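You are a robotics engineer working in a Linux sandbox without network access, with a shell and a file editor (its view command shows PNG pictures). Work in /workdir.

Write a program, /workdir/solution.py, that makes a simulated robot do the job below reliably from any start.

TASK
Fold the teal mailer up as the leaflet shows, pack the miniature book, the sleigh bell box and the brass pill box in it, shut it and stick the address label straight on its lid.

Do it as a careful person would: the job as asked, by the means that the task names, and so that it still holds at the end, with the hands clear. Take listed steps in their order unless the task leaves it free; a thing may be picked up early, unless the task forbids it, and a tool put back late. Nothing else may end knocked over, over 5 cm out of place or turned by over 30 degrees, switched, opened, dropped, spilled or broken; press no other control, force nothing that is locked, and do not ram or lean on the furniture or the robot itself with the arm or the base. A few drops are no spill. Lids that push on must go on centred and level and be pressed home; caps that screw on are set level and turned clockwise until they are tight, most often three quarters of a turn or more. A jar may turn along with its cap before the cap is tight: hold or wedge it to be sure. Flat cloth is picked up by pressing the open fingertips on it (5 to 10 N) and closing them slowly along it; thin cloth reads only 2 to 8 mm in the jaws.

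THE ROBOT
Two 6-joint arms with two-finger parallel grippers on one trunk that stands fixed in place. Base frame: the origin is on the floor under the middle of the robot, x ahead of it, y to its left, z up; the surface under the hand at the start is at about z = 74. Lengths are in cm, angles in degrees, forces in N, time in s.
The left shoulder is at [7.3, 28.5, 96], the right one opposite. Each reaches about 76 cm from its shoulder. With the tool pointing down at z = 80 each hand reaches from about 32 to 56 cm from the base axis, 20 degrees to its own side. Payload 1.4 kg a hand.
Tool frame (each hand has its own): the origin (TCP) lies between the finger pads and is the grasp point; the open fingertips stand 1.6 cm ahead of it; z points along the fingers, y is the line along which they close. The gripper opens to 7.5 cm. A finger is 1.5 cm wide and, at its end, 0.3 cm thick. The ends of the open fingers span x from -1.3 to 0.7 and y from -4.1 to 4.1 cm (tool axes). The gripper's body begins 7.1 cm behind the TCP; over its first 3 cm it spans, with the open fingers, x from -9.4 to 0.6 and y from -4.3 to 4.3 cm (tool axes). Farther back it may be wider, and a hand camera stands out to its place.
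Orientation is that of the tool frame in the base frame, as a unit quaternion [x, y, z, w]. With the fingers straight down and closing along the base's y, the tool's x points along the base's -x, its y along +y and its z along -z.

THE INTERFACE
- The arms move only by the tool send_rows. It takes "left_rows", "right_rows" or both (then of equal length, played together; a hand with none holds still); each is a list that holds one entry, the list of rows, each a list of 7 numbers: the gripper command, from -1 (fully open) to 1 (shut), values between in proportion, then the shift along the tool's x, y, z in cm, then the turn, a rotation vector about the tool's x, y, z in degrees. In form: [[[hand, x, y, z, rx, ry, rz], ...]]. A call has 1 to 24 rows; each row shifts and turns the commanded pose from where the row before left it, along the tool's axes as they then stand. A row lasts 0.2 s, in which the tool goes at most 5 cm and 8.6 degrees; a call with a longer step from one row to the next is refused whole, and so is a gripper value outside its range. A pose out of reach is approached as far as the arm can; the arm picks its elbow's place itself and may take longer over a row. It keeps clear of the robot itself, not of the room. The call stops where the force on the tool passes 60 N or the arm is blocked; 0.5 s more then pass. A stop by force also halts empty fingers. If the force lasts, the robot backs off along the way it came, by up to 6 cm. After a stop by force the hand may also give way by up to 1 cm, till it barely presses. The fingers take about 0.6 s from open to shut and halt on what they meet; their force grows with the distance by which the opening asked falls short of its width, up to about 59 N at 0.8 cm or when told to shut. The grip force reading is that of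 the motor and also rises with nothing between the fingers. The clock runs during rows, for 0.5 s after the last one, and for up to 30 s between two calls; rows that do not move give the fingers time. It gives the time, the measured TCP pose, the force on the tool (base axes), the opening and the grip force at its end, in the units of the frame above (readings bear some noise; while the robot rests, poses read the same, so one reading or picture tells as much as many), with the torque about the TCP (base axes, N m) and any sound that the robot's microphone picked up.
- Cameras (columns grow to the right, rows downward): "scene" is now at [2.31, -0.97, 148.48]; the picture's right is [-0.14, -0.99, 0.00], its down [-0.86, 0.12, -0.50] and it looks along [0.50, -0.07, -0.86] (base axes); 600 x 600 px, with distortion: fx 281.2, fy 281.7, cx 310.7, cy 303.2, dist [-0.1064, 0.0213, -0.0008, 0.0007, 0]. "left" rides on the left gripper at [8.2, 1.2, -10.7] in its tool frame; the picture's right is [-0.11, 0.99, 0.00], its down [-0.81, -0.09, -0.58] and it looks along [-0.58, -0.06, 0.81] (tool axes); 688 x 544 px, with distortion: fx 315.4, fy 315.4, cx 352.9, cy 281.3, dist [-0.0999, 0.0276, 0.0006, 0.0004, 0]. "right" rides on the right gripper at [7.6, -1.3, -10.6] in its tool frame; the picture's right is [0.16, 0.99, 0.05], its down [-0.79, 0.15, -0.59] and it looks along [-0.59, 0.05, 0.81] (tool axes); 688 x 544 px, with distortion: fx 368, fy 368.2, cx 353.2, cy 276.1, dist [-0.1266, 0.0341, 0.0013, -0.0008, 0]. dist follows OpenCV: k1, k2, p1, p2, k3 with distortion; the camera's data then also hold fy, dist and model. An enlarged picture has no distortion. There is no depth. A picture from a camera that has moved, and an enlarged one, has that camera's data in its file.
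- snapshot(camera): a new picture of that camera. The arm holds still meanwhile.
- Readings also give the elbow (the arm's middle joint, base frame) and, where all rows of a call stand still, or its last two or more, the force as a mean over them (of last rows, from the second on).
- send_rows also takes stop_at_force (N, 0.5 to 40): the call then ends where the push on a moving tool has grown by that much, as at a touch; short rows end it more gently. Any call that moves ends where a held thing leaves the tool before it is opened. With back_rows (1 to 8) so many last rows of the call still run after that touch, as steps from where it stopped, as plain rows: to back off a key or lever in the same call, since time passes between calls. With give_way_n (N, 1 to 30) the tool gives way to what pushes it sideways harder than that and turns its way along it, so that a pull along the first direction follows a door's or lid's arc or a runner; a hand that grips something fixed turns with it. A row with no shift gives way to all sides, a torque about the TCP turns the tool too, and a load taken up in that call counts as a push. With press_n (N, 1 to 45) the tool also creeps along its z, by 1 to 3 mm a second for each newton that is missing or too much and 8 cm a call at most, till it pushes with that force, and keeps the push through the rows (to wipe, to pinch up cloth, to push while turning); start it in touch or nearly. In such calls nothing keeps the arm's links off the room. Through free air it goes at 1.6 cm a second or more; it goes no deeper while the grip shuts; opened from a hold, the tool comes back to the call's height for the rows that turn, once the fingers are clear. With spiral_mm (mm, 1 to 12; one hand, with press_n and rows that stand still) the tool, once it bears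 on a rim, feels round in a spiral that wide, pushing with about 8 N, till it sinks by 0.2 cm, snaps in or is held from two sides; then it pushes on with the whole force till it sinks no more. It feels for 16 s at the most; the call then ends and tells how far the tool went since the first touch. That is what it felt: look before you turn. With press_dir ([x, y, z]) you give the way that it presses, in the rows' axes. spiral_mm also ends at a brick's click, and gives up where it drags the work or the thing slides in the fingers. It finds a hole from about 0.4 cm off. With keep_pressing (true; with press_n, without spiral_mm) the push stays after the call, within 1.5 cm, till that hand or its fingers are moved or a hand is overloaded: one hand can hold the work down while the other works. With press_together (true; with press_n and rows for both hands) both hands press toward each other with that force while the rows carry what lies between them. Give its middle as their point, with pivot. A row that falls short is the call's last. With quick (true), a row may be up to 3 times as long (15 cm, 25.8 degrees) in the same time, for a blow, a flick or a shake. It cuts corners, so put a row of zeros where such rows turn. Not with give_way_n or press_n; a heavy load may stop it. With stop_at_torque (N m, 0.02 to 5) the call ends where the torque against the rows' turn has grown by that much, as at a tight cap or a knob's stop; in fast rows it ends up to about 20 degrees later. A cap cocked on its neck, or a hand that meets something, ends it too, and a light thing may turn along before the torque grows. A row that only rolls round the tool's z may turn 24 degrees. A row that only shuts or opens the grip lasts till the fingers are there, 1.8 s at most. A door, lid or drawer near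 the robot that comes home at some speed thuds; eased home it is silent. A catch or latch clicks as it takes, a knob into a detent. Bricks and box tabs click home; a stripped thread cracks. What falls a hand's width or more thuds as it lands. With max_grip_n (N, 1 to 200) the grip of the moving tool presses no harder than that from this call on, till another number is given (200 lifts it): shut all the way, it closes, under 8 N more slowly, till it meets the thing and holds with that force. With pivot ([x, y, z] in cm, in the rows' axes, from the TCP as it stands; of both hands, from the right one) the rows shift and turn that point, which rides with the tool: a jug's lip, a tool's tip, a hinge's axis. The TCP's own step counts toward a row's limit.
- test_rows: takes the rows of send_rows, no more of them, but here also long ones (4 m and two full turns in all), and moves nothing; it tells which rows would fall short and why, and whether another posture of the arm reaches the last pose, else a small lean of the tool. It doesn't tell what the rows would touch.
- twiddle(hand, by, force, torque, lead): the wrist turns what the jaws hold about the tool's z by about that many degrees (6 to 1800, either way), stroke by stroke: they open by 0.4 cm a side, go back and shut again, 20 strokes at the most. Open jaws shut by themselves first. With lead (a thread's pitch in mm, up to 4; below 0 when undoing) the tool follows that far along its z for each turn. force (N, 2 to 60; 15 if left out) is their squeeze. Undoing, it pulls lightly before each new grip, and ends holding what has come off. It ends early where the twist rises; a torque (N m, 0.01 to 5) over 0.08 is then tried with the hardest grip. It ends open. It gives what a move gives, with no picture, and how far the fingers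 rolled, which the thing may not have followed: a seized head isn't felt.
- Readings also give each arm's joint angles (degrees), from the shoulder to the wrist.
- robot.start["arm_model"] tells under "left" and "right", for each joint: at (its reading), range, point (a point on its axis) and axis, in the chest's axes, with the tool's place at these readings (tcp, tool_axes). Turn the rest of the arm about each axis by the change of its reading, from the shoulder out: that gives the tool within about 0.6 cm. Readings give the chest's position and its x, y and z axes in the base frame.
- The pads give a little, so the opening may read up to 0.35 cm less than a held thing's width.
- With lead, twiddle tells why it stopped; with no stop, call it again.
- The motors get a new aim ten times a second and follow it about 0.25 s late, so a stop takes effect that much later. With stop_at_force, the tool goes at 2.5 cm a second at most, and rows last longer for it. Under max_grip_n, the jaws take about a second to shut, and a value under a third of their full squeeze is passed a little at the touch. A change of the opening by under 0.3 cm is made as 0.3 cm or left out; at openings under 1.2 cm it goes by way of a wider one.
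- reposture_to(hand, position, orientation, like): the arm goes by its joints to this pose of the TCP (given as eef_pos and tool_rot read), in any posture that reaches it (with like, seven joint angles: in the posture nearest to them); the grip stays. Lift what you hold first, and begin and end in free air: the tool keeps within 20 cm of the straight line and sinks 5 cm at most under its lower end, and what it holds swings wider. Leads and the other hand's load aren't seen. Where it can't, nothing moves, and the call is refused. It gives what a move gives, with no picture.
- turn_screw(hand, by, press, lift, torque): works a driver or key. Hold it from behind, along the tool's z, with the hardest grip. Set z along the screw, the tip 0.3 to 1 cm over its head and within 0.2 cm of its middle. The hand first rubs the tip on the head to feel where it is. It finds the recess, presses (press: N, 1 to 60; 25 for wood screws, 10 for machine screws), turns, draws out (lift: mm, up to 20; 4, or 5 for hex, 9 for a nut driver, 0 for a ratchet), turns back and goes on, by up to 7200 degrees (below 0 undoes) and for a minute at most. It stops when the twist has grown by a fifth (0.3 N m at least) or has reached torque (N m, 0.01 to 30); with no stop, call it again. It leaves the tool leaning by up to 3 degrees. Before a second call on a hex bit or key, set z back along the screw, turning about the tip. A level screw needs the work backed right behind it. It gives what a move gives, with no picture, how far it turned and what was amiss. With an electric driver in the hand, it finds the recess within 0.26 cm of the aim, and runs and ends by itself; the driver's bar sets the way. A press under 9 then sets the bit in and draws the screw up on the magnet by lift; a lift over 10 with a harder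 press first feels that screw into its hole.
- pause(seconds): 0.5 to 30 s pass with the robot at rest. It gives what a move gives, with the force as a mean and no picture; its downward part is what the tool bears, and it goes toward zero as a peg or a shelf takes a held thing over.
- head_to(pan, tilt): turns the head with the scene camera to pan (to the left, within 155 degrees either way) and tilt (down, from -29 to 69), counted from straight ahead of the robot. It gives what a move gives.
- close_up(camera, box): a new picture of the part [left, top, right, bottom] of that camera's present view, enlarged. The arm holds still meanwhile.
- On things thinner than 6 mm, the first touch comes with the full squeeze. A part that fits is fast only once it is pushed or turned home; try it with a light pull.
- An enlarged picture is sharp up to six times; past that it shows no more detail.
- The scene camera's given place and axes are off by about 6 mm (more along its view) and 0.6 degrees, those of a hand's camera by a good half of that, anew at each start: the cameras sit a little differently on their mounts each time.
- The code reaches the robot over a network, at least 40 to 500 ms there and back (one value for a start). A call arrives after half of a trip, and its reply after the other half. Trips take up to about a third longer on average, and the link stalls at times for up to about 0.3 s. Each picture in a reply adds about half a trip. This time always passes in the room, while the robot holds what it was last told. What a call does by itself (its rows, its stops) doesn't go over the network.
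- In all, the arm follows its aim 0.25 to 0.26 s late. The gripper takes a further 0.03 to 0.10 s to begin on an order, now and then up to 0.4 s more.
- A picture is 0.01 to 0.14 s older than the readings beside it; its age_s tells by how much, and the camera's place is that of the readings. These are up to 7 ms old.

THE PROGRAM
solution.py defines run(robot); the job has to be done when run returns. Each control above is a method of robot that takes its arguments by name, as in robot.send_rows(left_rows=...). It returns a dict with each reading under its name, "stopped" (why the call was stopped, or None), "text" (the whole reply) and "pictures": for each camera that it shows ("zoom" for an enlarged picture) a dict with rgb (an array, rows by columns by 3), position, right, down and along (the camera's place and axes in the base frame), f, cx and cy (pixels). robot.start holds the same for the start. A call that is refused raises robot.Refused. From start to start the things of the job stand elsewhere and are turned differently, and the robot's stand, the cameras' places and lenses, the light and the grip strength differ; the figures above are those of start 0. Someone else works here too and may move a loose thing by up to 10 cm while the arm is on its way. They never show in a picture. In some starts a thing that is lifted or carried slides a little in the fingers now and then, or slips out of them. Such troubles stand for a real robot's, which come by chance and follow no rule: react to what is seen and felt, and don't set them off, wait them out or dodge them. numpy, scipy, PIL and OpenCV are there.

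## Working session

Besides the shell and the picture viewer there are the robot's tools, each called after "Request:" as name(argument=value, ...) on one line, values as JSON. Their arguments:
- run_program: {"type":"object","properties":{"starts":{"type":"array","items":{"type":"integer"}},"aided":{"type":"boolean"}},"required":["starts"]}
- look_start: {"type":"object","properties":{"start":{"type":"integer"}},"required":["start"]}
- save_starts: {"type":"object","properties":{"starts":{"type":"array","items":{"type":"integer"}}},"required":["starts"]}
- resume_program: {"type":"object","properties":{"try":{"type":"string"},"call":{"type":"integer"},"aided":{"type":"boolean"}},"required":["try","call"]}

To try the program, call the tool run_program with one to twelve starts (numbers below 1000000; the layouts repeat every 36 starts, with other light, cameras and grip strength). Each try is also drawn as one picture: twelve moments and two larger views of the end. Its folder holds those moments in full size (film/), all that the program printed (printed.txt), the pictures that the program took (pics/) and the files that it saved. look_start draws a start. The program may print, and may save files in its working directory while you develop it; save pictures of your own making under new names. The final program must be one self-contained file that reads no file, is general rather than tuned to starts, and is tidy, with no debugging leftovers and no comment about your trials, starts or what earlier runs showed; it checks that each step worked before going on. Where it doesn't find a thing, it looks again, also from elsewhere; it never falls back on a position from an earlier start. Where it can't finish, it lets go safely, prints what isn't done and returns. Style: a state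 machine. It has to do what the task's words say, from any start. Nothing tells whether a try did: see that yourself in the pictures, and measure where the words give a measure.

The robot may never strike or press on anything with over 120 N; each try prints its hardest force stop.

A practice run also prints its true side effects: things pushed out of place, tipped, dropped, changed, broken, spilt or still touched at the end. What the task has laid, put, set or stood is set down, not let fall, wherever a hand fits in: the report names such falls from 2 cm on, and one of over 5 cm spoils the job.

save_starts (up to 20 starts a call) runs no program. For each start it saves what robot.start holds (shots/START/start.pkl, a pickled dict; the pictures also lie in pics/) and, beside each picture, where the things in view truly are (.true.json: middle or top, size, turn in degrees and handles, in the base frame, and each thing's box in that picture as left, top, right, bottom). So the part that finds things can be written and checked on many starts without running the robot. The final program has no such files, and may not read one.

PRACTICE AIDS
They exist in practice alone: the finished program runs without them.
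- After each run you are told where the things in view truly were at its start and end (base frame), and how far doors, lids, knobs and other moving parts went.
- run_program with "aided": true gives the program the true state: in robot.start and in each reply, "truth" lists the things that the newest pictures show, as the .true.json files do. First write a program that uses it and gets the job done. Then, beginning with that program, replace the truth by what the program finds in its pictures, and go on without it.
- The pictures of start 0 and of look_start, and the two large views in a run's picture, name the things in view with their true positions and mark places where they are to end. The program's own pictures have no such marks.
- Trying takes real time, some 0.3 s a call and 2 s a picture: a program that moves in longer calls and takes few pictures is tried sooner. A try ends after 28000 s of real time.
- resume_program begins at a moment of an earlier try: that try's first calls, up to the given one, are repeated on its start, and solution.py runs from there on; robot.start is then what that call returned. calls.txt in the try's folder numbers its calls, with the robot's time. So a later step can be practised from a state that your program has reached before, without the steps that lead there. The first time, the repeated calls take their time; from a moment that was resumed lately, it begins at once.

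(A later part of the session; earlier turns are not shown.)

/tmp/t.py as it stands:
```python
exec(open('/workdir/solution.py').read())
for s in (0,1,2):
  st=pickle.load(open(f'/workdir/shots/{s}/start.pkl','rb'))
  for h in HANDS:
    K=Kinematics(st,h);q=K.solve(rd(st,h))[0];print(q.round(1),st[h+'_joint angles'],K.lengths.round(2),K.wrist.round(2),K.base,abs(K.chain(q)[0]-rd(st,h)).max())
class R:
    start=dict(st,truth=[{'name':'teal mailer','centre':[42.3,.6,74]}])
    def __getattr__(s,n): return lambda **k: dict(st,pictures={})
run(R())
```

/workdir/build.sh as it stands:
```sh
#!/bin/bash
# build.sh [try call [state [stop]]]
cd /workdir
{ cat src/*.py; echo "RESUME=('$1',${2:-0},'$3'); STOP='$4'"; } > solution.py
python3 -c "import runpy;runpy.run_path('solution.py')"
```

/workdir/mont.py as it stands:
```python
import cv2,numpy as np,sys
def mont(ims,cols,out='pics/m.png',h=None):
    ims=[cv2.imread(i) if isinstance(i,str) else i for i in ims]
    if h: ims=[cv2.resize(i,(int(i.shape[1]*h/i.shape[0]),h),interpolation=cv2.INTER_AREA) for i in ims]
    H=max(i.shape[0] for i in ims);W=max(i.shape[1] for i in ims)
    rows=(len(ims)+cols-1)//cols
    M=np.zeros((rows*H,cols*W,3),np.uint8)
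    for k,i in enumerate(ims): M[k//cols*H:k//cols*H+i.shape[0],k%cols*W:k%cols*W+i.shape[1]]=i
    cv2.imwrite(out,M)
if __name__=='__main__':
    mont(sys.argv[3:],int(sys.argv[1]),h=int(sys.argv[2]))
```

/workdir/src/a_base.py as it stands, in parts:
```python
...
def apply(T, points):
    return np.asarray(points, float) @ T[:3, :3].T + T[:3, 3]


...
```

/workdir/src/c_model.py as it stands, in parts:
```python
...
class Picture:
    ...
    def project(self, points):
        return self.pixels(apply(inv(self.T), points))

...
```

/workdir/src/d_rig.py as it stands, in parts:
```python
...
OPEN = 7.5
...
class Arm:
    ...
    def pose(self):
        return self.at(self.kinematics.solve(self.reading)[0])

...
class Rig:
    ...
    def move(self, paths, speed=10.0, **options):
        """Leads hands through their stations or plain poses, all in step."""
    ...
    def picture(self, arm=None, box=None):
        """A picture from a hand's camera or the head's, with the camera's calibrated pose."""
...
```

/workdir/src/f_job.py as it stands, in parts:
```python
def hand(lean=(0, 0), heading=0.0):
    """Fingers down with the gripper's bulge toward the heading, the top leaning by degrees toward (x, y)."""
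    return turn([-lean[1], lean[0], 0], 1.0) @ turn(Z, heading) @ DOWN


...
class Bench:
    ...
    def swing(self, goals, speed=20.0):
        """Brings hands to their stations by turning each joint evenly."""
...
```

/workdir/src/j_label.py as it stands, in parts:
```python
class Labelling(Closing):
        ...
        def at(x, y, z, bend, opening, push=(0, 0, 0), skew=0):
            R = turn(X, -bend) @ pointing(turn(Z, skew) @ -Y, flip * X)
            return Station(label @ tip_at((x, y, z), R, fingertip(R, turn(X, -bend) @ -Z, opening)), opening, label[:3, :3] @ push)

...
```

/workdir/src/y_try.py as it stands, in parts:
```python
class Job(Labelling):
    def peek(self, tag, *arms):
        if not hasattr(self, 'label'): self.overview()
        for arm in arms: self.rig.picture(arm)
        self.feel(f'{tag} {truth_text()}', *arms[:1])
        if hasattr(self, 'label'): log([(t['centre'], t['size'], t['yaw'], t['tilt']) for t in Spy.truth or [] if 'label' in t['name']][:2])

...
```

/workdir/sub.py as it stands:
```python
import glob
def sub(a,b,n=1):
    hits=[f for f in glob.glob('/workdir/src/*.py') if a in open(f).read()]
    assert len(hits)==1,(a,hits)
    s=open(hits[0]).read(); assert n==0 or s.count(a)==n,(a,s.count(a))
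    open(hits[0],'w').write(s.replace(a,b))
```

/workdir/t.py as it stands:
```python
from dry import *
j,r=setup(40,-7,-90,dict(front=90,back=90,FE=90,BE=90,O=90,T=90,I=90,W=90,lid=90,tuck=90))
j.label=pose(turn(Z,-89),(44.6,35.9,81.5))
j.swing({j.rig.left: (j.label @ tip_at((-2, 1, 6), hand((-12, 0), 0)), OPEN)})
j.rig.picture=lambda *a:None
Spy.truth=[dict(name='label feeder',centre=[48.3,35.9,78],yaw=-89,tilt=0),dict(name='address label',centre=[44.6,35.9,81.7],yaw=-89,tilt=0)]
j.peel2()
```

Request:
resume_program(try="046_start15", call=74, aided=true)

```text
start 15: the program ran to its end; ended at 182 s after 41 calls; force stops 0; side effects: none; picture: runs/065_start15/film.png
truly, at the start (base frame, cm): teal mailer middle [42.3, 0.6, 74.4], turned -102.0 degrees; miniature book middle [30.2, -32.8, 75.7], turned 15.0 degrees; teal mailer inside top [42.7, 0.6, 74.5], turned -102.0 degrees; sleigh bell box middle [31.5, -45.4, 75.8], turned -6.0 degrees; brass pill box middle [34.5, -39.5, 75.7], turned -63.0 degrees; address label middle [44.6, 35.9, 81.7], turned -89.0 degrees; order tray middle [32.0, -39.6, 74.9], turned -169.0 degrees; teal mailer right inner wall middle [38.1, -18.8, 74.4], turned to 0.0 degrees (shut 90.0, open 0.0); label feeder middle [48.3, 35.9, 78.0], turned -89.0 degrees; teal mailer right wall top middle [38.8, -15.5, 74.4], turned to 0.0 degrees (shut 90.0, open 0.0); teal mailer right front ear middle [31.0, -9.3, 74.4], turned to -0.0 degrees (shut 90.0, open 0.0); teal mailer right outer wall middle [39.6, -12.1, 74.4], turned to -0.0 degrees (shut 90.0, open 0.0); teal mailer left inner wall middle [46.5, 20.1, 74.4], turned to 0.0 degrees (shut 90.0, open 0.0); teal mailer right back ear middle [48.5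, -13.1, 74.4], turned to 0.0 degrees (shut 90.0, open 0.0); teal mailer left front ear middle [36.2, 14.4, 74.4], turned to -0.0 degrees (shut 90.0, open 0.0); mailing carton left flap middle [62.1, 33.3, 83.6], turned to 7.0 degrees (shut -90.0, open 60.0)
truly, at the end (base frame, cm): teal mailer middle [42.3, 0.6, 74.4], turned -102.0 degrees; teal mailer inside top [42.7, 0.6, 74.5], turned -102.0 degrees; sleigh bell box middle [31.5, -45.4, 75.8], turned -6.0 degrees; brass pill box middle [34.5, -39.5, 75.7], turned -63.0 degrees; address label middle [44.6, 35.9, 81.8], turned -89.0 degrees; teal mailer left wall top middle [45.8, 16.8, 74.4], turned to 0.0 degrees (shut 90.0, open 0.0); teal mailer left inner wall middle [46.5, 20.1, 74.4], turned to 0.0 degrees (shut 90.0, open 0.0); teal mailer left outer wall middle [45.1, 13.4, 74.4], turned to -0.0 degrees (shut 90.0, open 0.0); label feeder middle [48.3, 35.9, 78.0], turned -89.0 degrees; teal mailer left back ear middle [53.6, 10.6, 74.4], turned to 0.0 degrees (shut 90.0, open 0.0); teal mailer left front ear middle [36.2, 14.4, 74.4], turned to -0.0 degrees (shut 90.0, open 0.0); mailing carton front flap middle [62.3, 22.5, 84.0], turned to 6.0 degrees (shut -90.0, open 60.0); mailing carton left flap middle [62.1, 33.3, 83.6], turned to 7.0 degrees (shut -90.0, open 60.0); teal mailer left lid wing middle [62.3, 7.6, 74.4], turned to 0.0 degrees (shut 90.0, open 0.0); teal mailer back wall middle [51.2, -1.3, 74.4], turned to -0.0 degrees (shut 90.0, open 0.0); teal mailer front wall middle [33.5, 2.6, 74.4], turned to 0.0 degrees (shut 90.0, open 0.0)
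truly, parts that move: teal mailer right inner wall turns from 90 (shut) to 0 (open) degrees: 0 at the start, 0 to 0 on the way, 0 at the end; teal mailer right wall top turns from 90 (shut) to 0 (open) degrees: 0 at the start, 0 to 0 on the way, 0 at the end; teal mailer right front ear turns from 90 (shut) to 0 (open) degrees: -0 at the start, -0 to -0 on the way, -0 at the end; teal mailer right outer wall turns from 90 (shut) to 0 (open) degrees: -0 at the start, -0 to -0 on the way, -0 at the end; teal mailer left inner wall turns from 90 (shut) to 0 (open) degrees: 0 at the start, 0 to 0 on the way, 0 at the end; teal mailer right back ear turns from 90 (shut) to 0 (open) degrees: 0 at the start, 0 to 0 on the way, 0 at the end; teal mailer left front ear turns from 90 (shut) to 0 (open) degrees: -0 at the start, -0 to -0 on the way, -0 at the end; mailing carton left flap turns from -90 (shut) to 60 (open) degrees: 7 at the start, 7 to 7 on the way, 7 at the end
```

```bash
cd /workdir && ./ll 30
```

```text
11:57:04
runs/065_start15
[74] STATE peel2 cpu 0.39
[79] (-3.0, -1, 2)   | [-37.49  -7.87   8.18] [0.1 0.7 1.4] 0.02 [-7.5 32.3]
[79] [([44.9, 35.8, 83.0], -89.0, 0), ([48.3, 35.9, 78.0], -89.0, 0)]
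[81] (-3.0, -1, 4.5)   | [-37.48  -7.8    8.24] [-0.  1.  4.] 0.02 [-7.5 32.4]
[81] [([44.9, 35.8, 83.0], -89.0, 0), ([48.3, 35.9, 78.0], -89.0, 0)]
[83] (-3.0, -1, 7)   | [-37.46  -7.73   8.29] [-0.2  1.3  6.5] 0.02 [-7.5 32.5]
[83] [([44.9, 35.8, 83.0], -89.0, 0), ([48.3, 35.9, 78.0], -89.0, 0)]
[85] (-3.0, -1, 10.5)   | [-37.5   -7.64   8.46] [-0.4  2.6  9.1] 0.02 [-7.5 32.8]
[85] [([44.9, 35.8, 83.0], -89.0, 0), ([48.3, 35.9, 78.0], -89.0, 0)]
[93] (-4.2, 1, 2)   | [-38.68  -8.47   8.68] [-0.1  1.7  0.5] 0.03 [-8. 32.]
[93] [([44.9, 35.8, 83.0], -89.0, 0), ([48.3, 35.9, 78.0], -89.0, 0)]
[95] (-4.2, 1, 4.5)   | [-38.65  -8.38   8.75] [-0.3  2.3  2.8] 0.03 [-7.9 32.2]
[95] [([44.9, 35.8, 83.0], -89.0, 0), ([48.3, 35.9, 78.0], -89.0, 0)]
[97] (-4.2, 1, 7)   | [-38.65  -8.31   8.84] [-1.   3.1  4.7] 0.02 [-7.7 32.4]
[97] [([44.9, 35.9, 83.0], -89.0, 0), ([48.3, 35.9, 78.0], -89.0, 0)]
[99] (-4.2, 1, 10.5)   | [-38.66  -8.22   8.94] [-1.3  3.8  8. ] 0.02 [-7.6 32.6]
[99] [([44.9, 35.9, 83.0], -89.0, 0), ([48.3, 35.9, 78.0], -89.0, 0)]
[106] (3.0, 1, 2)   | [-31.51  -6.62   8.41] [-0.7  2.1  0.2] 0.02 [-7.5 32. ]
[106] [([44.6, 36.0, 83.0], -89.0, 0), ([48.3, 35.9, 78.0], -89.0, 0)]
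[108] (3.0, 1, 4.5)   | [-31.6   -6.59   8.47] [-0.7  2.3  2.9] 0.02 [-7.5 32.2]
[108] [([44.6, 36.0, 83.0], -89.0, 0), ([48.3, 35.9, 78.0], -89.0, 0)]
[110] (3.0, 1, 7)   | [-31.62  -6.51   8.54] [-0.9  2.9  5.3] 0.02 [-7.5 32.2]
[110] [([44.6, 36.0, 83.0], -89.0, 0), ([48.3, 35.9, 78.0], -89.0, 0)]
[112] (3.0, 1, 10.5)   | [-31.6   -6.3    8.87] [-1.6  4.7  6.8] 0.02 [-7.7 32.9]
[112] [([44.8, 36.0, 83.3], -89.0, 1), ([48.4, 35.9, 78.1], -89.0, 1)]
[115] END next
```

```bash
cd /workdir && python3 - <<'E'
from sub import sub
sub("((-3.0, -1), (-4.2, 1), (3.0, 1))","((4.2, -1),)")
sub("""            self.swing({arm: at(u, -6, 4, 55, 4.0)})
            self.rig.move({arm: [at(u, -5, -1.8, 55, 4.0), at(u, -3.2, -1.8, 55, 4.0), at(u, -2.4, 0.3, 55, 4.0)]}, 4)
            b = 55
""","""            self.swing({right: (pose(hand((-25, -55), 0), label[:3, 3] + [-3, -15, -1]), OPEN)})
            self.swing({arm: at(u, -6, 3, 50, 4.0)})
            self.rig.move({arm: [at(u, -5, -1.8, 50, 4.0), at(u, -3.2, -1.8, 50, 4.0), at(u, -2.4, 0.3, 50, 4.0)]}, 4)
            b = 50
""")
sub("for f in (2, 4.5, 7, 10.5):","for f in (0, 2, 4, 6, 8, 10):")
sub("""                self.peek((u, flip, f), arm)
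""","""                self.peek((u, flip, f), arm)
                c = self.rig.picture(right).project(apply(label, [(4, -1, 0)]))[0]
                self.rig.picture(right, [*c - 70, *c + 70])
""")
E
./build.sh 046_start15 74 peel2 next; sed -i 's/j.rig.picture=lambda \*a:None/j.rig.picture=lambda *a:types.SimpleNamespace(project=lambda p:np.zeros((1,2)))/' t.py; python3 t.py 2>&1 | tail -8 | cut -c1-200
```

```text
(no output)
```

Request:
resume_program(try="046_start15", call=74, aided=true)

```text
start 15: the program ran to its end; ended at 140 s after 25 calls; force stops 0; side effects: order label is still touched; picture: runs/066_start15/film.png
truly, at the start (base frame, cm): teal mailer middle [42.3, 0.6, 74.4], turned -102.0 degrees; miniature book middle [30.2, -32.8, 75.7], turned 15.0 degrees; teal mailer inside top [42.7, 0.6, 74.5], turned -102.0 degrees; sleigh bell box middle [31.5, -45.4, 75.8], turned -6.0 degrees; brass pill box middle [34.5, -39.5, 75.7], turned -63.0 degrees; address label middle [44.6, 35.9, 81.7], turned -89.0 degrees; order tray middle [32.0, -39.6, 74.9], turned -169.0 degrees; teal mailer right inner wall middle [38.1, -18.8, 74.4], turned to 0.0 degrees (shut 90.0, open 0.0); label feeder middle [48.3, 35.9, 78.0], turned -89.0 degrees; teal mailer right wall top middle [38.8, -15.5, 74.4], turned to 0.0 degrees (shut 90.0, open 0.0); teal mailer right front ear middle [31.0, -9.3, 74.4], turned to -0.0 degrees (shut 90.0, open 0.0); teal mailer right outer wall middle [39.6, -12.1, 74.4], turned to -0.0 degrees (shut 90.0, open 0.0); teal mailer left inner wall middle [46.5, 20.1, 74.4], turned to 0.0 degrees (shut 90.0, open 0.0); teal mailer right back ear middle [48.5, -13.1, 74.4], turned to 0.0 degrees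 (shut 90.0, open 0.0); teal mailer left front ear middle [36.2, 14.4, 74.4], turned to -0.0 degrees (shut 90.0, open 0.0); mailing carton left flap middle [62.1, 33.3, 83.6], turned to 7.0 degrees (shut -90.0, open 60.0)
truly, at the end (base frame, cm): teal mailer middle [42.3, 0.6, 74.4], turned -102.0 degrees; miniature book middle [30.2, -32.8, 75.7], turned 15.0 degrees; sleigh bell box middle [31.5, -45.4, 75.8], turned -6.0 degrees; brass pill box middle [34.5, -39.5, 75.7], turned -63.0 degrees; address label middle [47.9, 36.1, 85.8], turned -85.0 degrees; teal mailer left inner wall middle [46.5, 20.1, 74.4], turned to 0.0 degrees (shut 90.0, open 0.0); teal mailer left wall top middle [45.8, 16.8, 74.4], turned to 0.0 degrees (shut 90.0, open 0.0); teal mailer left front ear middle [36.2, 14.4, 74.4], turned to -0.0 degrees (shut 90.0, open 0.0); teal mailer left outer wall middle [45.1, 13.4, 74.4], turned to -0.0 degrees (shut 90.0, open 0.0); label feeder middle [48.3, 35.9, 78.0], turned -89.0 degrees; teal mailer left back ear middle [53.6, 10.6, 74.4], turned to 0.0 degrees (shut 90.0, open 0.0); mailing carton left flap middle [62.1, 33.3, 83.6], turned to 7.0 degrees (shut -90.0, open 60.0); teal mailer front wall middle [33.5, 2.6, 74.4], turned to 0.0 degrees (shut 90.0, open 0.0); mailing carton front flap middle [62.3, 22.5, 84.0], turned to 6.0 degrees (shut -90.0, open 60.0); teal mailer back wall middle [51.2, -1.3, 74.4], turned to -0.0 degrees (shut 90.0, open 0.0); teal mailer left lid wing middle [62.3, 7.6, 74.4], turned to 0.0 degrees (shut 90.0, open 0.0)
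truly, parts that move: teal mailer right inner wall turns from 90 (shut) to 0 (open) degrees: 0 at the start, 0 to 0 on the way, 0 at the end; teal mailer right wall top turns from 90 (shut) to 0 (open) degrees: 0 at the start, 0 to 0 on the way, 0 at the end; teal mailer right front ear turns from 90 (shut) to 0 (open) degrees: -0 at the start, -0 to -0 on the way, -0 at the end; teal mailer right outer wall turns from 90 (shut) to 0 (open) degrees: -0 at the start, -0 to -0 on the way, -0 at the end; teal mailer left inner wall turns from 90 (shut) to 0 (open) degrees: 0 at the start, 0 to 0 on the way, 0 at the end; teal mailer right back ear turns from 90 (shut) to 0 (open) degrees: 0 at the start, 0 to 0 on the way, 0 at the end; teal mailer left front ear turns from 90 (shut) to 0 (open) degrees: -0 at the start, -0 to -0 on the way, -0 at the end; mailing carton left flap turns from -90 (shut) to 60 (open) degrees: 7 at the start, 7 to 7 on the way, 7 at the end
```

```bash
cd /workdir && ./ll 30; ls runs/066*/*_r.jpg; python3 mont.py 3 450 $(ls runs/066*/*_r.jpg | sed -n '2~2p')
```

```text
11:58:45
runs/066_start15
[74] STATE peel2 cpu 0.43
[80] (4.2, -1, 0)   | [-30.53  -6.85   8.36] [ 0.2  2.1 -1.7] 0.05 [-8.3 35.9]
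[80] [([44.6, 36.0, 82.9], -89.0, 0), ([48.3, 35.9, 78.0], -89.0, 0)]
[84] (4.2, -1, 2)   | [-30.45  -6.76   8.42] [0.  1.7 0.8] 0.05 [-8.3 36.1]
[84] [([44.6, 36.0, 82.9], -89.0, 0), ([48.3, 35.9, 78.0], -89.0, 0)]
[88] (4.2, -1, 4)   | [-30.48  -6.7    8.5 ] [-0.1  2.3  2.4] 0.05 [-8.3 36.3]
[88] [([44.6, 36.0, 82.9], -89.0, 0), ([48.3, 35.9, 78.0], -89.0, 0)]
[92] (4.2, -1, 6)   | [-30.43  -6.65   8.61] [-0.2  3.3  3.7] 0.07 [-8.2 36.4]
[92] [([44.6, 36.0, 83.0], -89.0, 0), ([48.3, 35.9, 78.0], -89.0, 0)]
[96] (4.2, -1, 8)   | [-31.7   -2.91  13.68] [ 0.   4.7 -2.5] 0.05 [-9.9 44.3]
[96] [([47.9, 36.1, 85.8], -85.0, 50), ([48.3, 35.9, 78.0], -89.0, 0)]
[99] END next
runs/066_start15/p081_r.jpg
runs/066_start15/p082_r.jpg
runs/066_start15/p085_r.jpg
runs/066_start15/p086_r.jpg
runs/066_start15/p089_r.jpg
runs/066_start15/p090_r.jpg
runs/066_start15/p093_r.jpg
runs/066_start15/p094_r.jpg
runs/066_start15/p097_r.jpg
runs/066_start15/p098_r.jpg
```

View /workdir/pics/m.png

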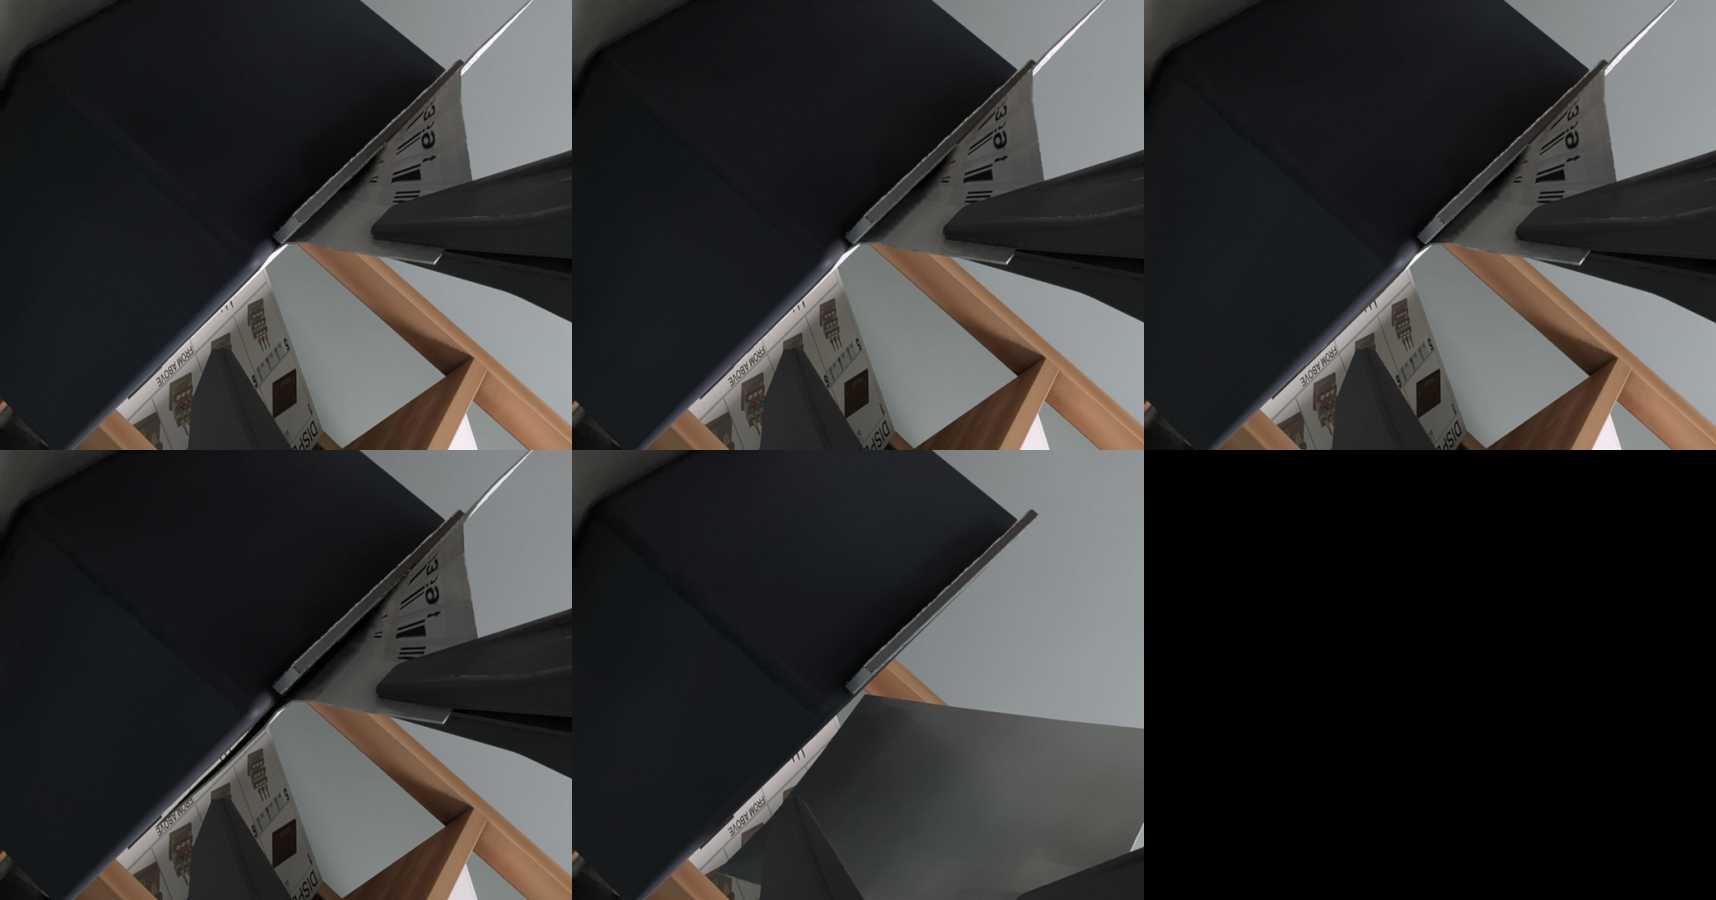

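```bash
cd /workdir && cat src/e_vision.py | sed -n '1,75p;275,335p'; cat src/i_lid.py
```

```text
NAMES = list(PANELS)
PATTERN_SCALE, PATTERN_CORNER = 20, np.array([-24.0, -13.0])


def pattern_map():
    """The flat blank as a raster that holds each spot's panel number."""
    raster = np.full((44 * PATTERN_SCALE, 48 * PATTERN_SCALE), -1, np.int16)
    for k, outline in [*enumerate(panel[3] for panel in PANELS.values()), *((-1, slot) for slot in SLOTS)]:
        cv2.fillPoly(raster, [np.round((outline - PATTERN_CORNER) * PATTERN_SCALE).astype(np.int32)], k)
    return raster


PATTERN = pattern_map()


def panel_at(points):
    cells = np.round((np.clip(points[..., :2], -99, 99) - PATTERN_CORNER) * PATTERN_SCALE).astype(int)
    return PATTERN[np.clip(cells[..., 1], 0, len(PATTERN) - 1), np.clip(cells[..., 0], 0, PATTERN.shape[1] - 1)]


def edge_samples():
    """Points along every panel's rim: place, outward direction, panel, and the panel beyond it or -1."""
    rows = []
    for k, outline, sense in ([(k, panel[3], 1) for k, panel in enumerate(PANELS.values())]
                              + [(0, slot, -1) for slot in SLOTS]):
        outline = np.array(outline, float)
        sense *= np.sign(cv2.contourArea(outline.astype(np.float32), True))
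        for a, b in zip(outline, np.roll(outline, -1, 0)):
            count = max(1, int(np.linalg.norm(b - a) / 0.45))
            outward = sense * unit([b[1] - a[1], a[0] - b[0]])
            rows += [[*(a + (b - a) * (i + 0.5) / count), CARD / 2, *outward, 0, k] for i in range(count)]
    rows = np.array(rows)
    return rows[:, :3], rows[:, 3:6], rows[:, 6].astype(int), panel_at(rows[:, :3] + 0.12 * rows[:, 3:6])


RIM, RIM_OUT, RIM_PANEL, RIM_BEYOND = edge_samples()


def carried_by(name):
    """Which panels turn along with this one."""
    def hangs_on(other):
        return other is not None and (other == name or hangs_on(PANELS[other][0]))
    return np.array([hangs_on(other) for other in NAMES])


def teal_of(picture):
    """How teal each pixel is: in grey levels, and as a share of its brightness."""
    if not hasattr(picture, "teal"):
        image = cv2.GaussianBlur(picture.rgb.astype(np.float32), (0, 0), 0.7)
        red, green, blue = image.transpose(2, 0, 1)
        level = (green + blue) / 2 - red
        share = (level - np.maximum(np.abs(green - blue) - 0.6 * level, 0)) / ((green + blue) / 2 + 8)
        picture.teal = np.dstack([level, share, red])
    return picture.teal


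class Mailer:
    """Where the mailer lies and how far each crease is folded."""

    def __init__(self, T):
        self.T, self.angles = T, {name: 0.0 for name in NAMES[1:]}

    def places(self, angles=None):
        return np.array([self.T @ place for place in folded({**self.angles, **(angles or {})}).values()])

    def place(self, name, angles=None):
        return self.T @ folded({**self.angles, **(angles or {})})[name]


def first_hit(places, eye, points):
    """The share of the way from the eye to each point at which a panel is met first."""
    nearest = np.full(len(points), np.inf)
    for k, place in enumerate(places):
TIP_CORNER = np.array([0.62, 3.88, 1.6])


def sight_fingertips(arm, pictures):
    """The camera's place on the hand, from the open fingertips' dark outlines against the table."""
    lens, rays = pictures[0], []
    grey = np.percentile([picture.rgb[..., 1] for picture in pictures], 70, axis=0).astype(np.float32)
    for side in (-1, 1):
        corner = TIP_CORNER * [1, side, 1]
        tip, root = lens.pixels(apply(inv(arm.mount()), [corner, corner + [0.1, 0.1 * side, -1.6]]))
        along, steps = unit(root - tip), np.arange(-36, 36, 0.25)
        spots = tip + steps[:, None, None] * along + steps[None, :, None] * [along[1], -along[0]]
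        patch = sample(grey, spots)
        dark = patch < (np.median(patch[:40]) + np.percentile(patch[-20:], 10)) / 2
        _, parts = cv2.connectedComponents(dark.astype(np.uint8))
        finger = parts == np.bincount(parts[-1][dark[-1]], minlength=1).argmax()
        row = finger.any(1).argmax()
        if not 0 < row < len(steps) - 30:
            raise Trouble(f"the {arm.name} fingertips do not show in their camera")
        ray = lens.rays(spots[row, int(np.flatnonzero(finger[row + 6]).mean())])[0]
        rays.append(unit(arm.mount()[:3, :3] @ lens.T[:3, :3].T @ ray))
    depths = np.linalg.lstsq(np.c_[-rays[0], rays[1]], 2 * TIP_CORNER * Y, rcond=None)[0]
    return TIP_CORNER * [1, 0, 1] - depths @ rays / 2


def plan_view(picture, image, frame, half, step):
    """An image resampled on a square of a frame's plane, rows along its x; NaN where the picture shows none."""
    marks = np.arange(-round(half / step), round(half / step) + 1) * step
    grid = apply(frame, np.dstack([*np.meshgrid(marks, marks, indexing="ij"), np.zeros((len(marks),) * 2)]))
    pixels = picture.project(grid)
    return grid, sample(image, pixels), picture.shows(pixels)


# The label's frame: x along its lines of text, y toward the feeder's back. Its front strip overhangs.
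LABEL_X, LABEL_Y, FEEDER_FRONT, FEEDER_HIGH = 5.0, 4.6, -2.2, 7.5
LABEL = block((-LABEL_X, LABEL_X), (-LABEL_Y, LABEL_Y), (0,))
FEEDER = block((-6, 6), (FEEDER_FRONT, 9.6), (-FEEDER_HIGH, 0))


def match_label(picture, frame, half, step, yaws):
    """The pose near a frame at which a light label on a dark feeder best matches a picture, and how well."""
    def detail(image):
        return cv2.GaussianBlur(image, (0, 0), 0.8) - cv2.GaussianBlur(image, (0, 0), 8)

    grey, best = np.log(picture.rgb.astype(np.float32).mean(2) + 40), (frame, 0.0)
    rim = round(12.8 / step)
    for yaw in yaws:
        turned = frame @ pose(turn(Z, yaw))
        grid, view, seen = plan_view(picture, grey, turned, half + rim * step, step)
        sketch = np.full((2 * rim + 1,) * 2, 0.75, np.float32)
        for shade, corners in ((0.0, FEEDER), (1.0, LABEL)):
            spots = apply(inv(turned), picture.on_level(picture.project(apply(turned, corners)), frame[2, 3]))
            cv2.fillConvexPoly(sketch, cv2.convexHull(np.int32(np.round(spots[:, 1::-1] / step) + rim)), shade)
        score = cv2.matchTemplate(detail(view) * seen, detail(sketch), cv2.TM_CCOEFF_NORMED)
        _, peak, _, (column, row) = cv2.minMaxLoc(score * seen[rim:-rim, rim:-rim])
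        if peak > best[1]:
            best = pose(turned[:3, :3], grid[row + rim, column + rim]), peak
    return best


class Closing(Folding):
    def pin_wall(self, s):
        """Holds the box down by the top of a side wall, clear of the lid's wing."""
        self.pin(self.arms[s], (9.5 * s, -2, HIGH + CARD), sided(s, 30, -16))

    def fold_wing(self, s=1):
        arm, wing = self.arms[s], ("wing", s)
        crease = Crease(wing, self.mailer.angles, 17.9)

        def facing(azimuth):
            return turn(Z, -s * azimuth) @ sided(s, 55, 0, 180)

        def gripping(angle, opening=0.0):
            return self.station(crease.at(angle, 2.6), facing(angle), opening)

        def on(angle, gap=0.0, force=0.0):
            return self.station(crease.at(angle, 4.4, -0.5 - gap), facing(np.interp(angle, (50, 160), (20, 70))), 0.0,
                                force * crease.out(angle + 90))

        self.pin_wall(-s)
        self.swing({arm: backed(gripping(5, 3.0), 7)})
        self.work(arm, [gripping(5, 3.0)], 6)
        self.rig.move({arm: [gripping(5)] * 6}, max_grip_n=30)
        self.work(arm, [gripping(angle) for angle in range(15, 96, 10)], 5)
        self.peek('swung', arm)
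        self.work(arm, [gripping(70), gripping(60, 2.5), gripping(60, 2.5), backed(gripping(60, 2.5), 6)], 6)
        self.work(arm, [backed(on(35, 1), 4), on(35, 1), on(50)], 8)
        self.work(arm, [on(angle, force=np.interp(angle, (60, 160), (0.5, 2.5))) for angle in np.linspace(65, 165, 7)], 4)
        self.peek('over', arm)
        self.rig.wait(3)
        self.work(arm, [on(angle) for angle in (140, 110, 80)] + [backed(on(70), 6)], 7)
        self.clear_hands(s)
        self.look({"lid": (-30, 30), wing: (20, 130)})
        return "wing_left" if s > 0 else "fold_tuck"

    def wing_left(self):
        return self.fold_wing(-1)

    def fold_tuck(self):
        arm = self.rig.right

        def gripping(lid, tuck, opening=0.0):
            place = folded({**self.mailer.angles, "lid": lid, "tuck": tuck})["tuck"]
            return self.station(apply(place, (3.0, TUCK_Y + 2.8, CARD / 2)),
                                place[:3, :3] @ pointing(turn(Z, -15) @ Y, -X), opening)

        lid, tuck = self.mailer.angles["lid"], self.mailer.angles["tuck"] + 10
        self.pin_wall(-1)
        self.swing({arm: backed(gripping(lid, tuck, 4.0), 6)})
        self.work(arm, [gripping(lid, tuck, 4.0)], 6)
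        self.rig.move({arm: [gripping(lid, tuck)] * 7}, max_grip_n=35)
        self.peek('gripped', arm)
        self.work(arm, [gripping(lid - 0.13 * angle, angle) for angle in np.linspace(tuck + 10, 95, 9)], 5)
        self.peek('bent', arm)
        self.rig.wait(2)
        self.work(arm, [gripping(lid - 7, 75), gripping(lid, 55), *[gripping(lid, 55, 3.0)] * 2, backed(gripping(lid, 55, 3.0), 7)], 6)
        self.swing({arm: self.rest(arm)})
        self.look({"lid": (-20, 40), "tuck": (20, 120)})
        return "lower_lid"

    def lower_lid(self):
        arm, crease = self.rig.right, Crease("lid", self.mailer.angles, -6.0)

        def on(angle, force=0.0):
            return self.station(crease.at(angle, 9.6, -0.15), sided(1, 28, -8), 0.0, force * crease.out(angle + 90), TIP_CORNER * [1, 0, 1])

        start = self.mailer.angles["lid"] - 8
        self.swing({arm: raised(on(start), 9)})
        self.work(arm, [on(start)], 6)
        for w in ((start + 12, 20), (32, 44), (56, 68)):
            self.work(arm, [on(angle, 2.5) for angle in w], 3)
            self.peek(w, arm)
        self.work(arm, [on(50), on(35), raised(on(30), 6)], 6)
        self.swing({arm: self.rest(arm)})
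        self.look({"lid": (0, 70), "tuck": (20, 100)})
        return "close_lid"

    def close_lid(self):
        arm = self.rig.right

        def astride(lid, tuck, force=0.0):
            """One fingertip on the tuck flap, the other just over the lid."""
            places = folded({**self.mailer.angles, "lid": lid, "tuck": tuck})
            rear, front = apply(places["lid"], (-4.5, TUCK_Y - 2.2, -0.3)), apply(places["tuck"], (-4.5, TUCK_Y + 3.6, 0))
            slope = math.degrees(math.atan2(rear[2] - front[2], rear[1] - front[1]))
            R, opening = turn(X, max(slope, 0)) @ sided(1, 28, 0, 180), np.linalg.norm(rear - front)
            return self.station(front, R, opening, force * places["tuck"][:3, :3] @ (0, 0.15, 1), fingertip(R, -Y, opening))

        def pressing(lid, lean, opening, force):
            R = turn(X, lean) @ sided(1, 28, 0, 180)
            point = apply(folded({**self.mailer.angles, "lid": lid})["lid"], (-4.5, TUCK_Y - 2.2, 0))
            return self.station(point, R, opening, -force * Z, fingertip(R, Y, opening))

        lid, tuck = self.mailer.angles["lid"], self.mailer.angles["tuck"]
        self.swing({arm: raised(astride(lid, tuck), 5)})
        self.work(arm, [raised(astride(lid, tuck), 1)], 5)
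        self.work(arm, [astride(lid, tuck), astride(52, tuck + 5, 1.3)], 3)
        self.work(arm, [astride(53, angle, np.interp(angle - tuck, (0, 45), (1.3, 4))) for angle in np.linspace(tuck + 12, 112, 6)], 2)
        self.peek('tucked', arm)
        self.work(arm, [astride(61, 112, 4), astride(71, 108, 3.5)], 2)
        self.peek('entered', arm)
        self.work(arm, [pressing(73, 42, 4.0, 2), pressing(76, 30, 4.5, 2.5)], 1.5)
        self.peek('let', arm)
        self.work(arm, [pressing(82, 15, 5, 3), pressing(90, 8, 5, 4), pressing(93, 8, 5, 8)], 2)
        self.peek('shut', arm)
        self.rig.wait(3)
        self.work(arm, [raised(pressing(90, 8, 5, 0), 6)], 5)
        self.clear_hands(1)
        self.mailer.angles.update({"lid": 90, "tuck": 90, ("wing", 1): 90, ("wing", -1): 90})
        self.look({"lid": (40, 94)})
        return "next"
```

```bash
cd /workdir && wc -l src/*.py && cat src/a_base.py src/b_arm.py
```

```text
   45 src/a_base.py
   50 src/b_arm.py
  112 src/c_model.py
  218 src/d_rig.py
  332 src/e_vision.py
  114 src/f_job.py
  377 src/g_fold.py
  113 src/i_lid.py
   55 src/j_label.py
   11 src/y_try.py
   72 src/z_dev.py
 1499 total
import math
import re
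from collections import namedtuple
from functools import partial
from itertools import product

import numpy as np
import cv2
from scipy.spatial.transform import Rotation
from scipy.optimize import least_squares

HANDS = ("left", "right")
X, Y, Z = np.eye(3)


def unit(v):
    v = np.asarray(v, float)
    return v / np.linalg.norm(v)


def turn(axis, degrees):
    return cv2.Rodrigues(np.radians(degrees) * np.asarray(axis, float))[0]


def rotvec(R):
    return np.degrees(Rotation.from_matrix(R[:3, :3]).as_rotvec())


def pose(R=np.eye(3), p=(0, 0, 0)):
    T = np.eye(4)
    T[:3, :3], T[:3, 3] = R, p
    return T


def inv(T):
    return pose(T[:3, :3].T, -T[:3, :3].T @ T[:3, 3])


def apply(T, points):
    return np.asarray(points, float) @ T[:3, :3].T + T[:3, 3]


def about(point, axis, degrees):
    R = turn(axis, degrees)
    return pose(R, point - R @ np.asarray(point, float))


DOWN = np.diag([-1.0, 1.0, -1.0])


class Kinematics:
    """One arm's chain (a swivel, three pitch joints, a side tilt, a roll), sized from the robot's model."""

    def __init__(self, start, hand):
        model = start["arm_model"][hand]
        used = [i for i, (low, high) in enumerate(model["range"]) if high > low]
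        points = np.array(model["point"])[used] + start["chest position"]
        at, tilt_axis = np.array(model["at"])[used], unit(model["axis"][used[4]])
        self.range = np.array(model["range"])[used]
        self.range[4] -= self.range[4].mean()
        self.base = np.r_[points[0, :2], points[1, 2]]
        wrist = points[4] + tilt_axis * ((points[3] - points[4]) @ tilt_axis)
        self.lengths = np.linalg.norm(np.diff([self.base, *points[1:4], wrist], axis=0), axis=1)
        self.crook = np.degrees(np.arccos(unit(points[3] - points[2])[2])) - at[1] - at[2]
        self.wrist = np.array(model["tool_axes"]) @ (wrist - model["tcp"] - start["chest position"])

    def chain(self, q):
        """The tool's pose, and a point and the direction of each joint's axis."""
        swivel = turn(Z, q[0])
        pitches = np.radians([90, q[1], q[1] + q[2] + self.crook, q[1] + q[2] + q[3]])
        links = self.lengths[:, None] * (np.outer(np.sin(pitches), swivel[:, 0]) + np.outer(np.cos(pitches), Z))
        joints = self.base + np.cumsum(links, axis=0)
        R = swivel @ turn(Y, q[1] + q[2] + q[3]) @ turn(X, q[4])
        axes = np.array([Z, swivel[:, 1], swivel[:, 1], swivel[:, 1], R[:, 0], R[:, 2]])
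        R = R @ turn(Z, q[5])
        return pose(R, joints[3] - R @ self.wrist), np.array([self.base, *joints, joints[3]]), axes

    def solve(self, T, zeros=0.0):
        """Joint angles for a pose, and their least distance from a joint's end (negative out of reach)."""
        wrist = apply(T, self.wrist) - self.base
        swivel = math.degrees(math.atan2(wrist[1], wrist[0]))
        R = turn(Z, -swivel) @ T[:3, :3]
        pitch = math.pi - math.atan2(R[0, 2], -R[2, 2])
        tilt = -math.asin(max(-1.0, min(1.0, R[1, 2])))
        roll = math.atan2(R[1, 0], R[1, 1])
        offset, upper, fore, neck = self.lengths
        out = math.hypot(wrist[0], wrist[1]) - offset - neck * math.sin(pitch)
        up = wrist[2] - neck * math.cos(pitch)
        stretch = (out * out + up * up - upper * upper - fore * fore) / (2 * upper * fore)
        elbow = math.acos(max(-1.0, min(1.0, stretch)))
        shoulder = math.atan2(out, up) - math.atan2(fore * math.sin(elbow), upper + fore * math.cos(elbow))
        elbow -= math.radians(self.crook)
        q = np.r_[swivel, np.degrees([shoulder, elbow, pitch - shoulder - elbow, tilt, roll])] - zeros
        spare = min((q - self.range[:, 0]).min(), (self.range[:, 1] - q).min(), 200 * (1 - abs(stretch)))
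        return q, spare
```

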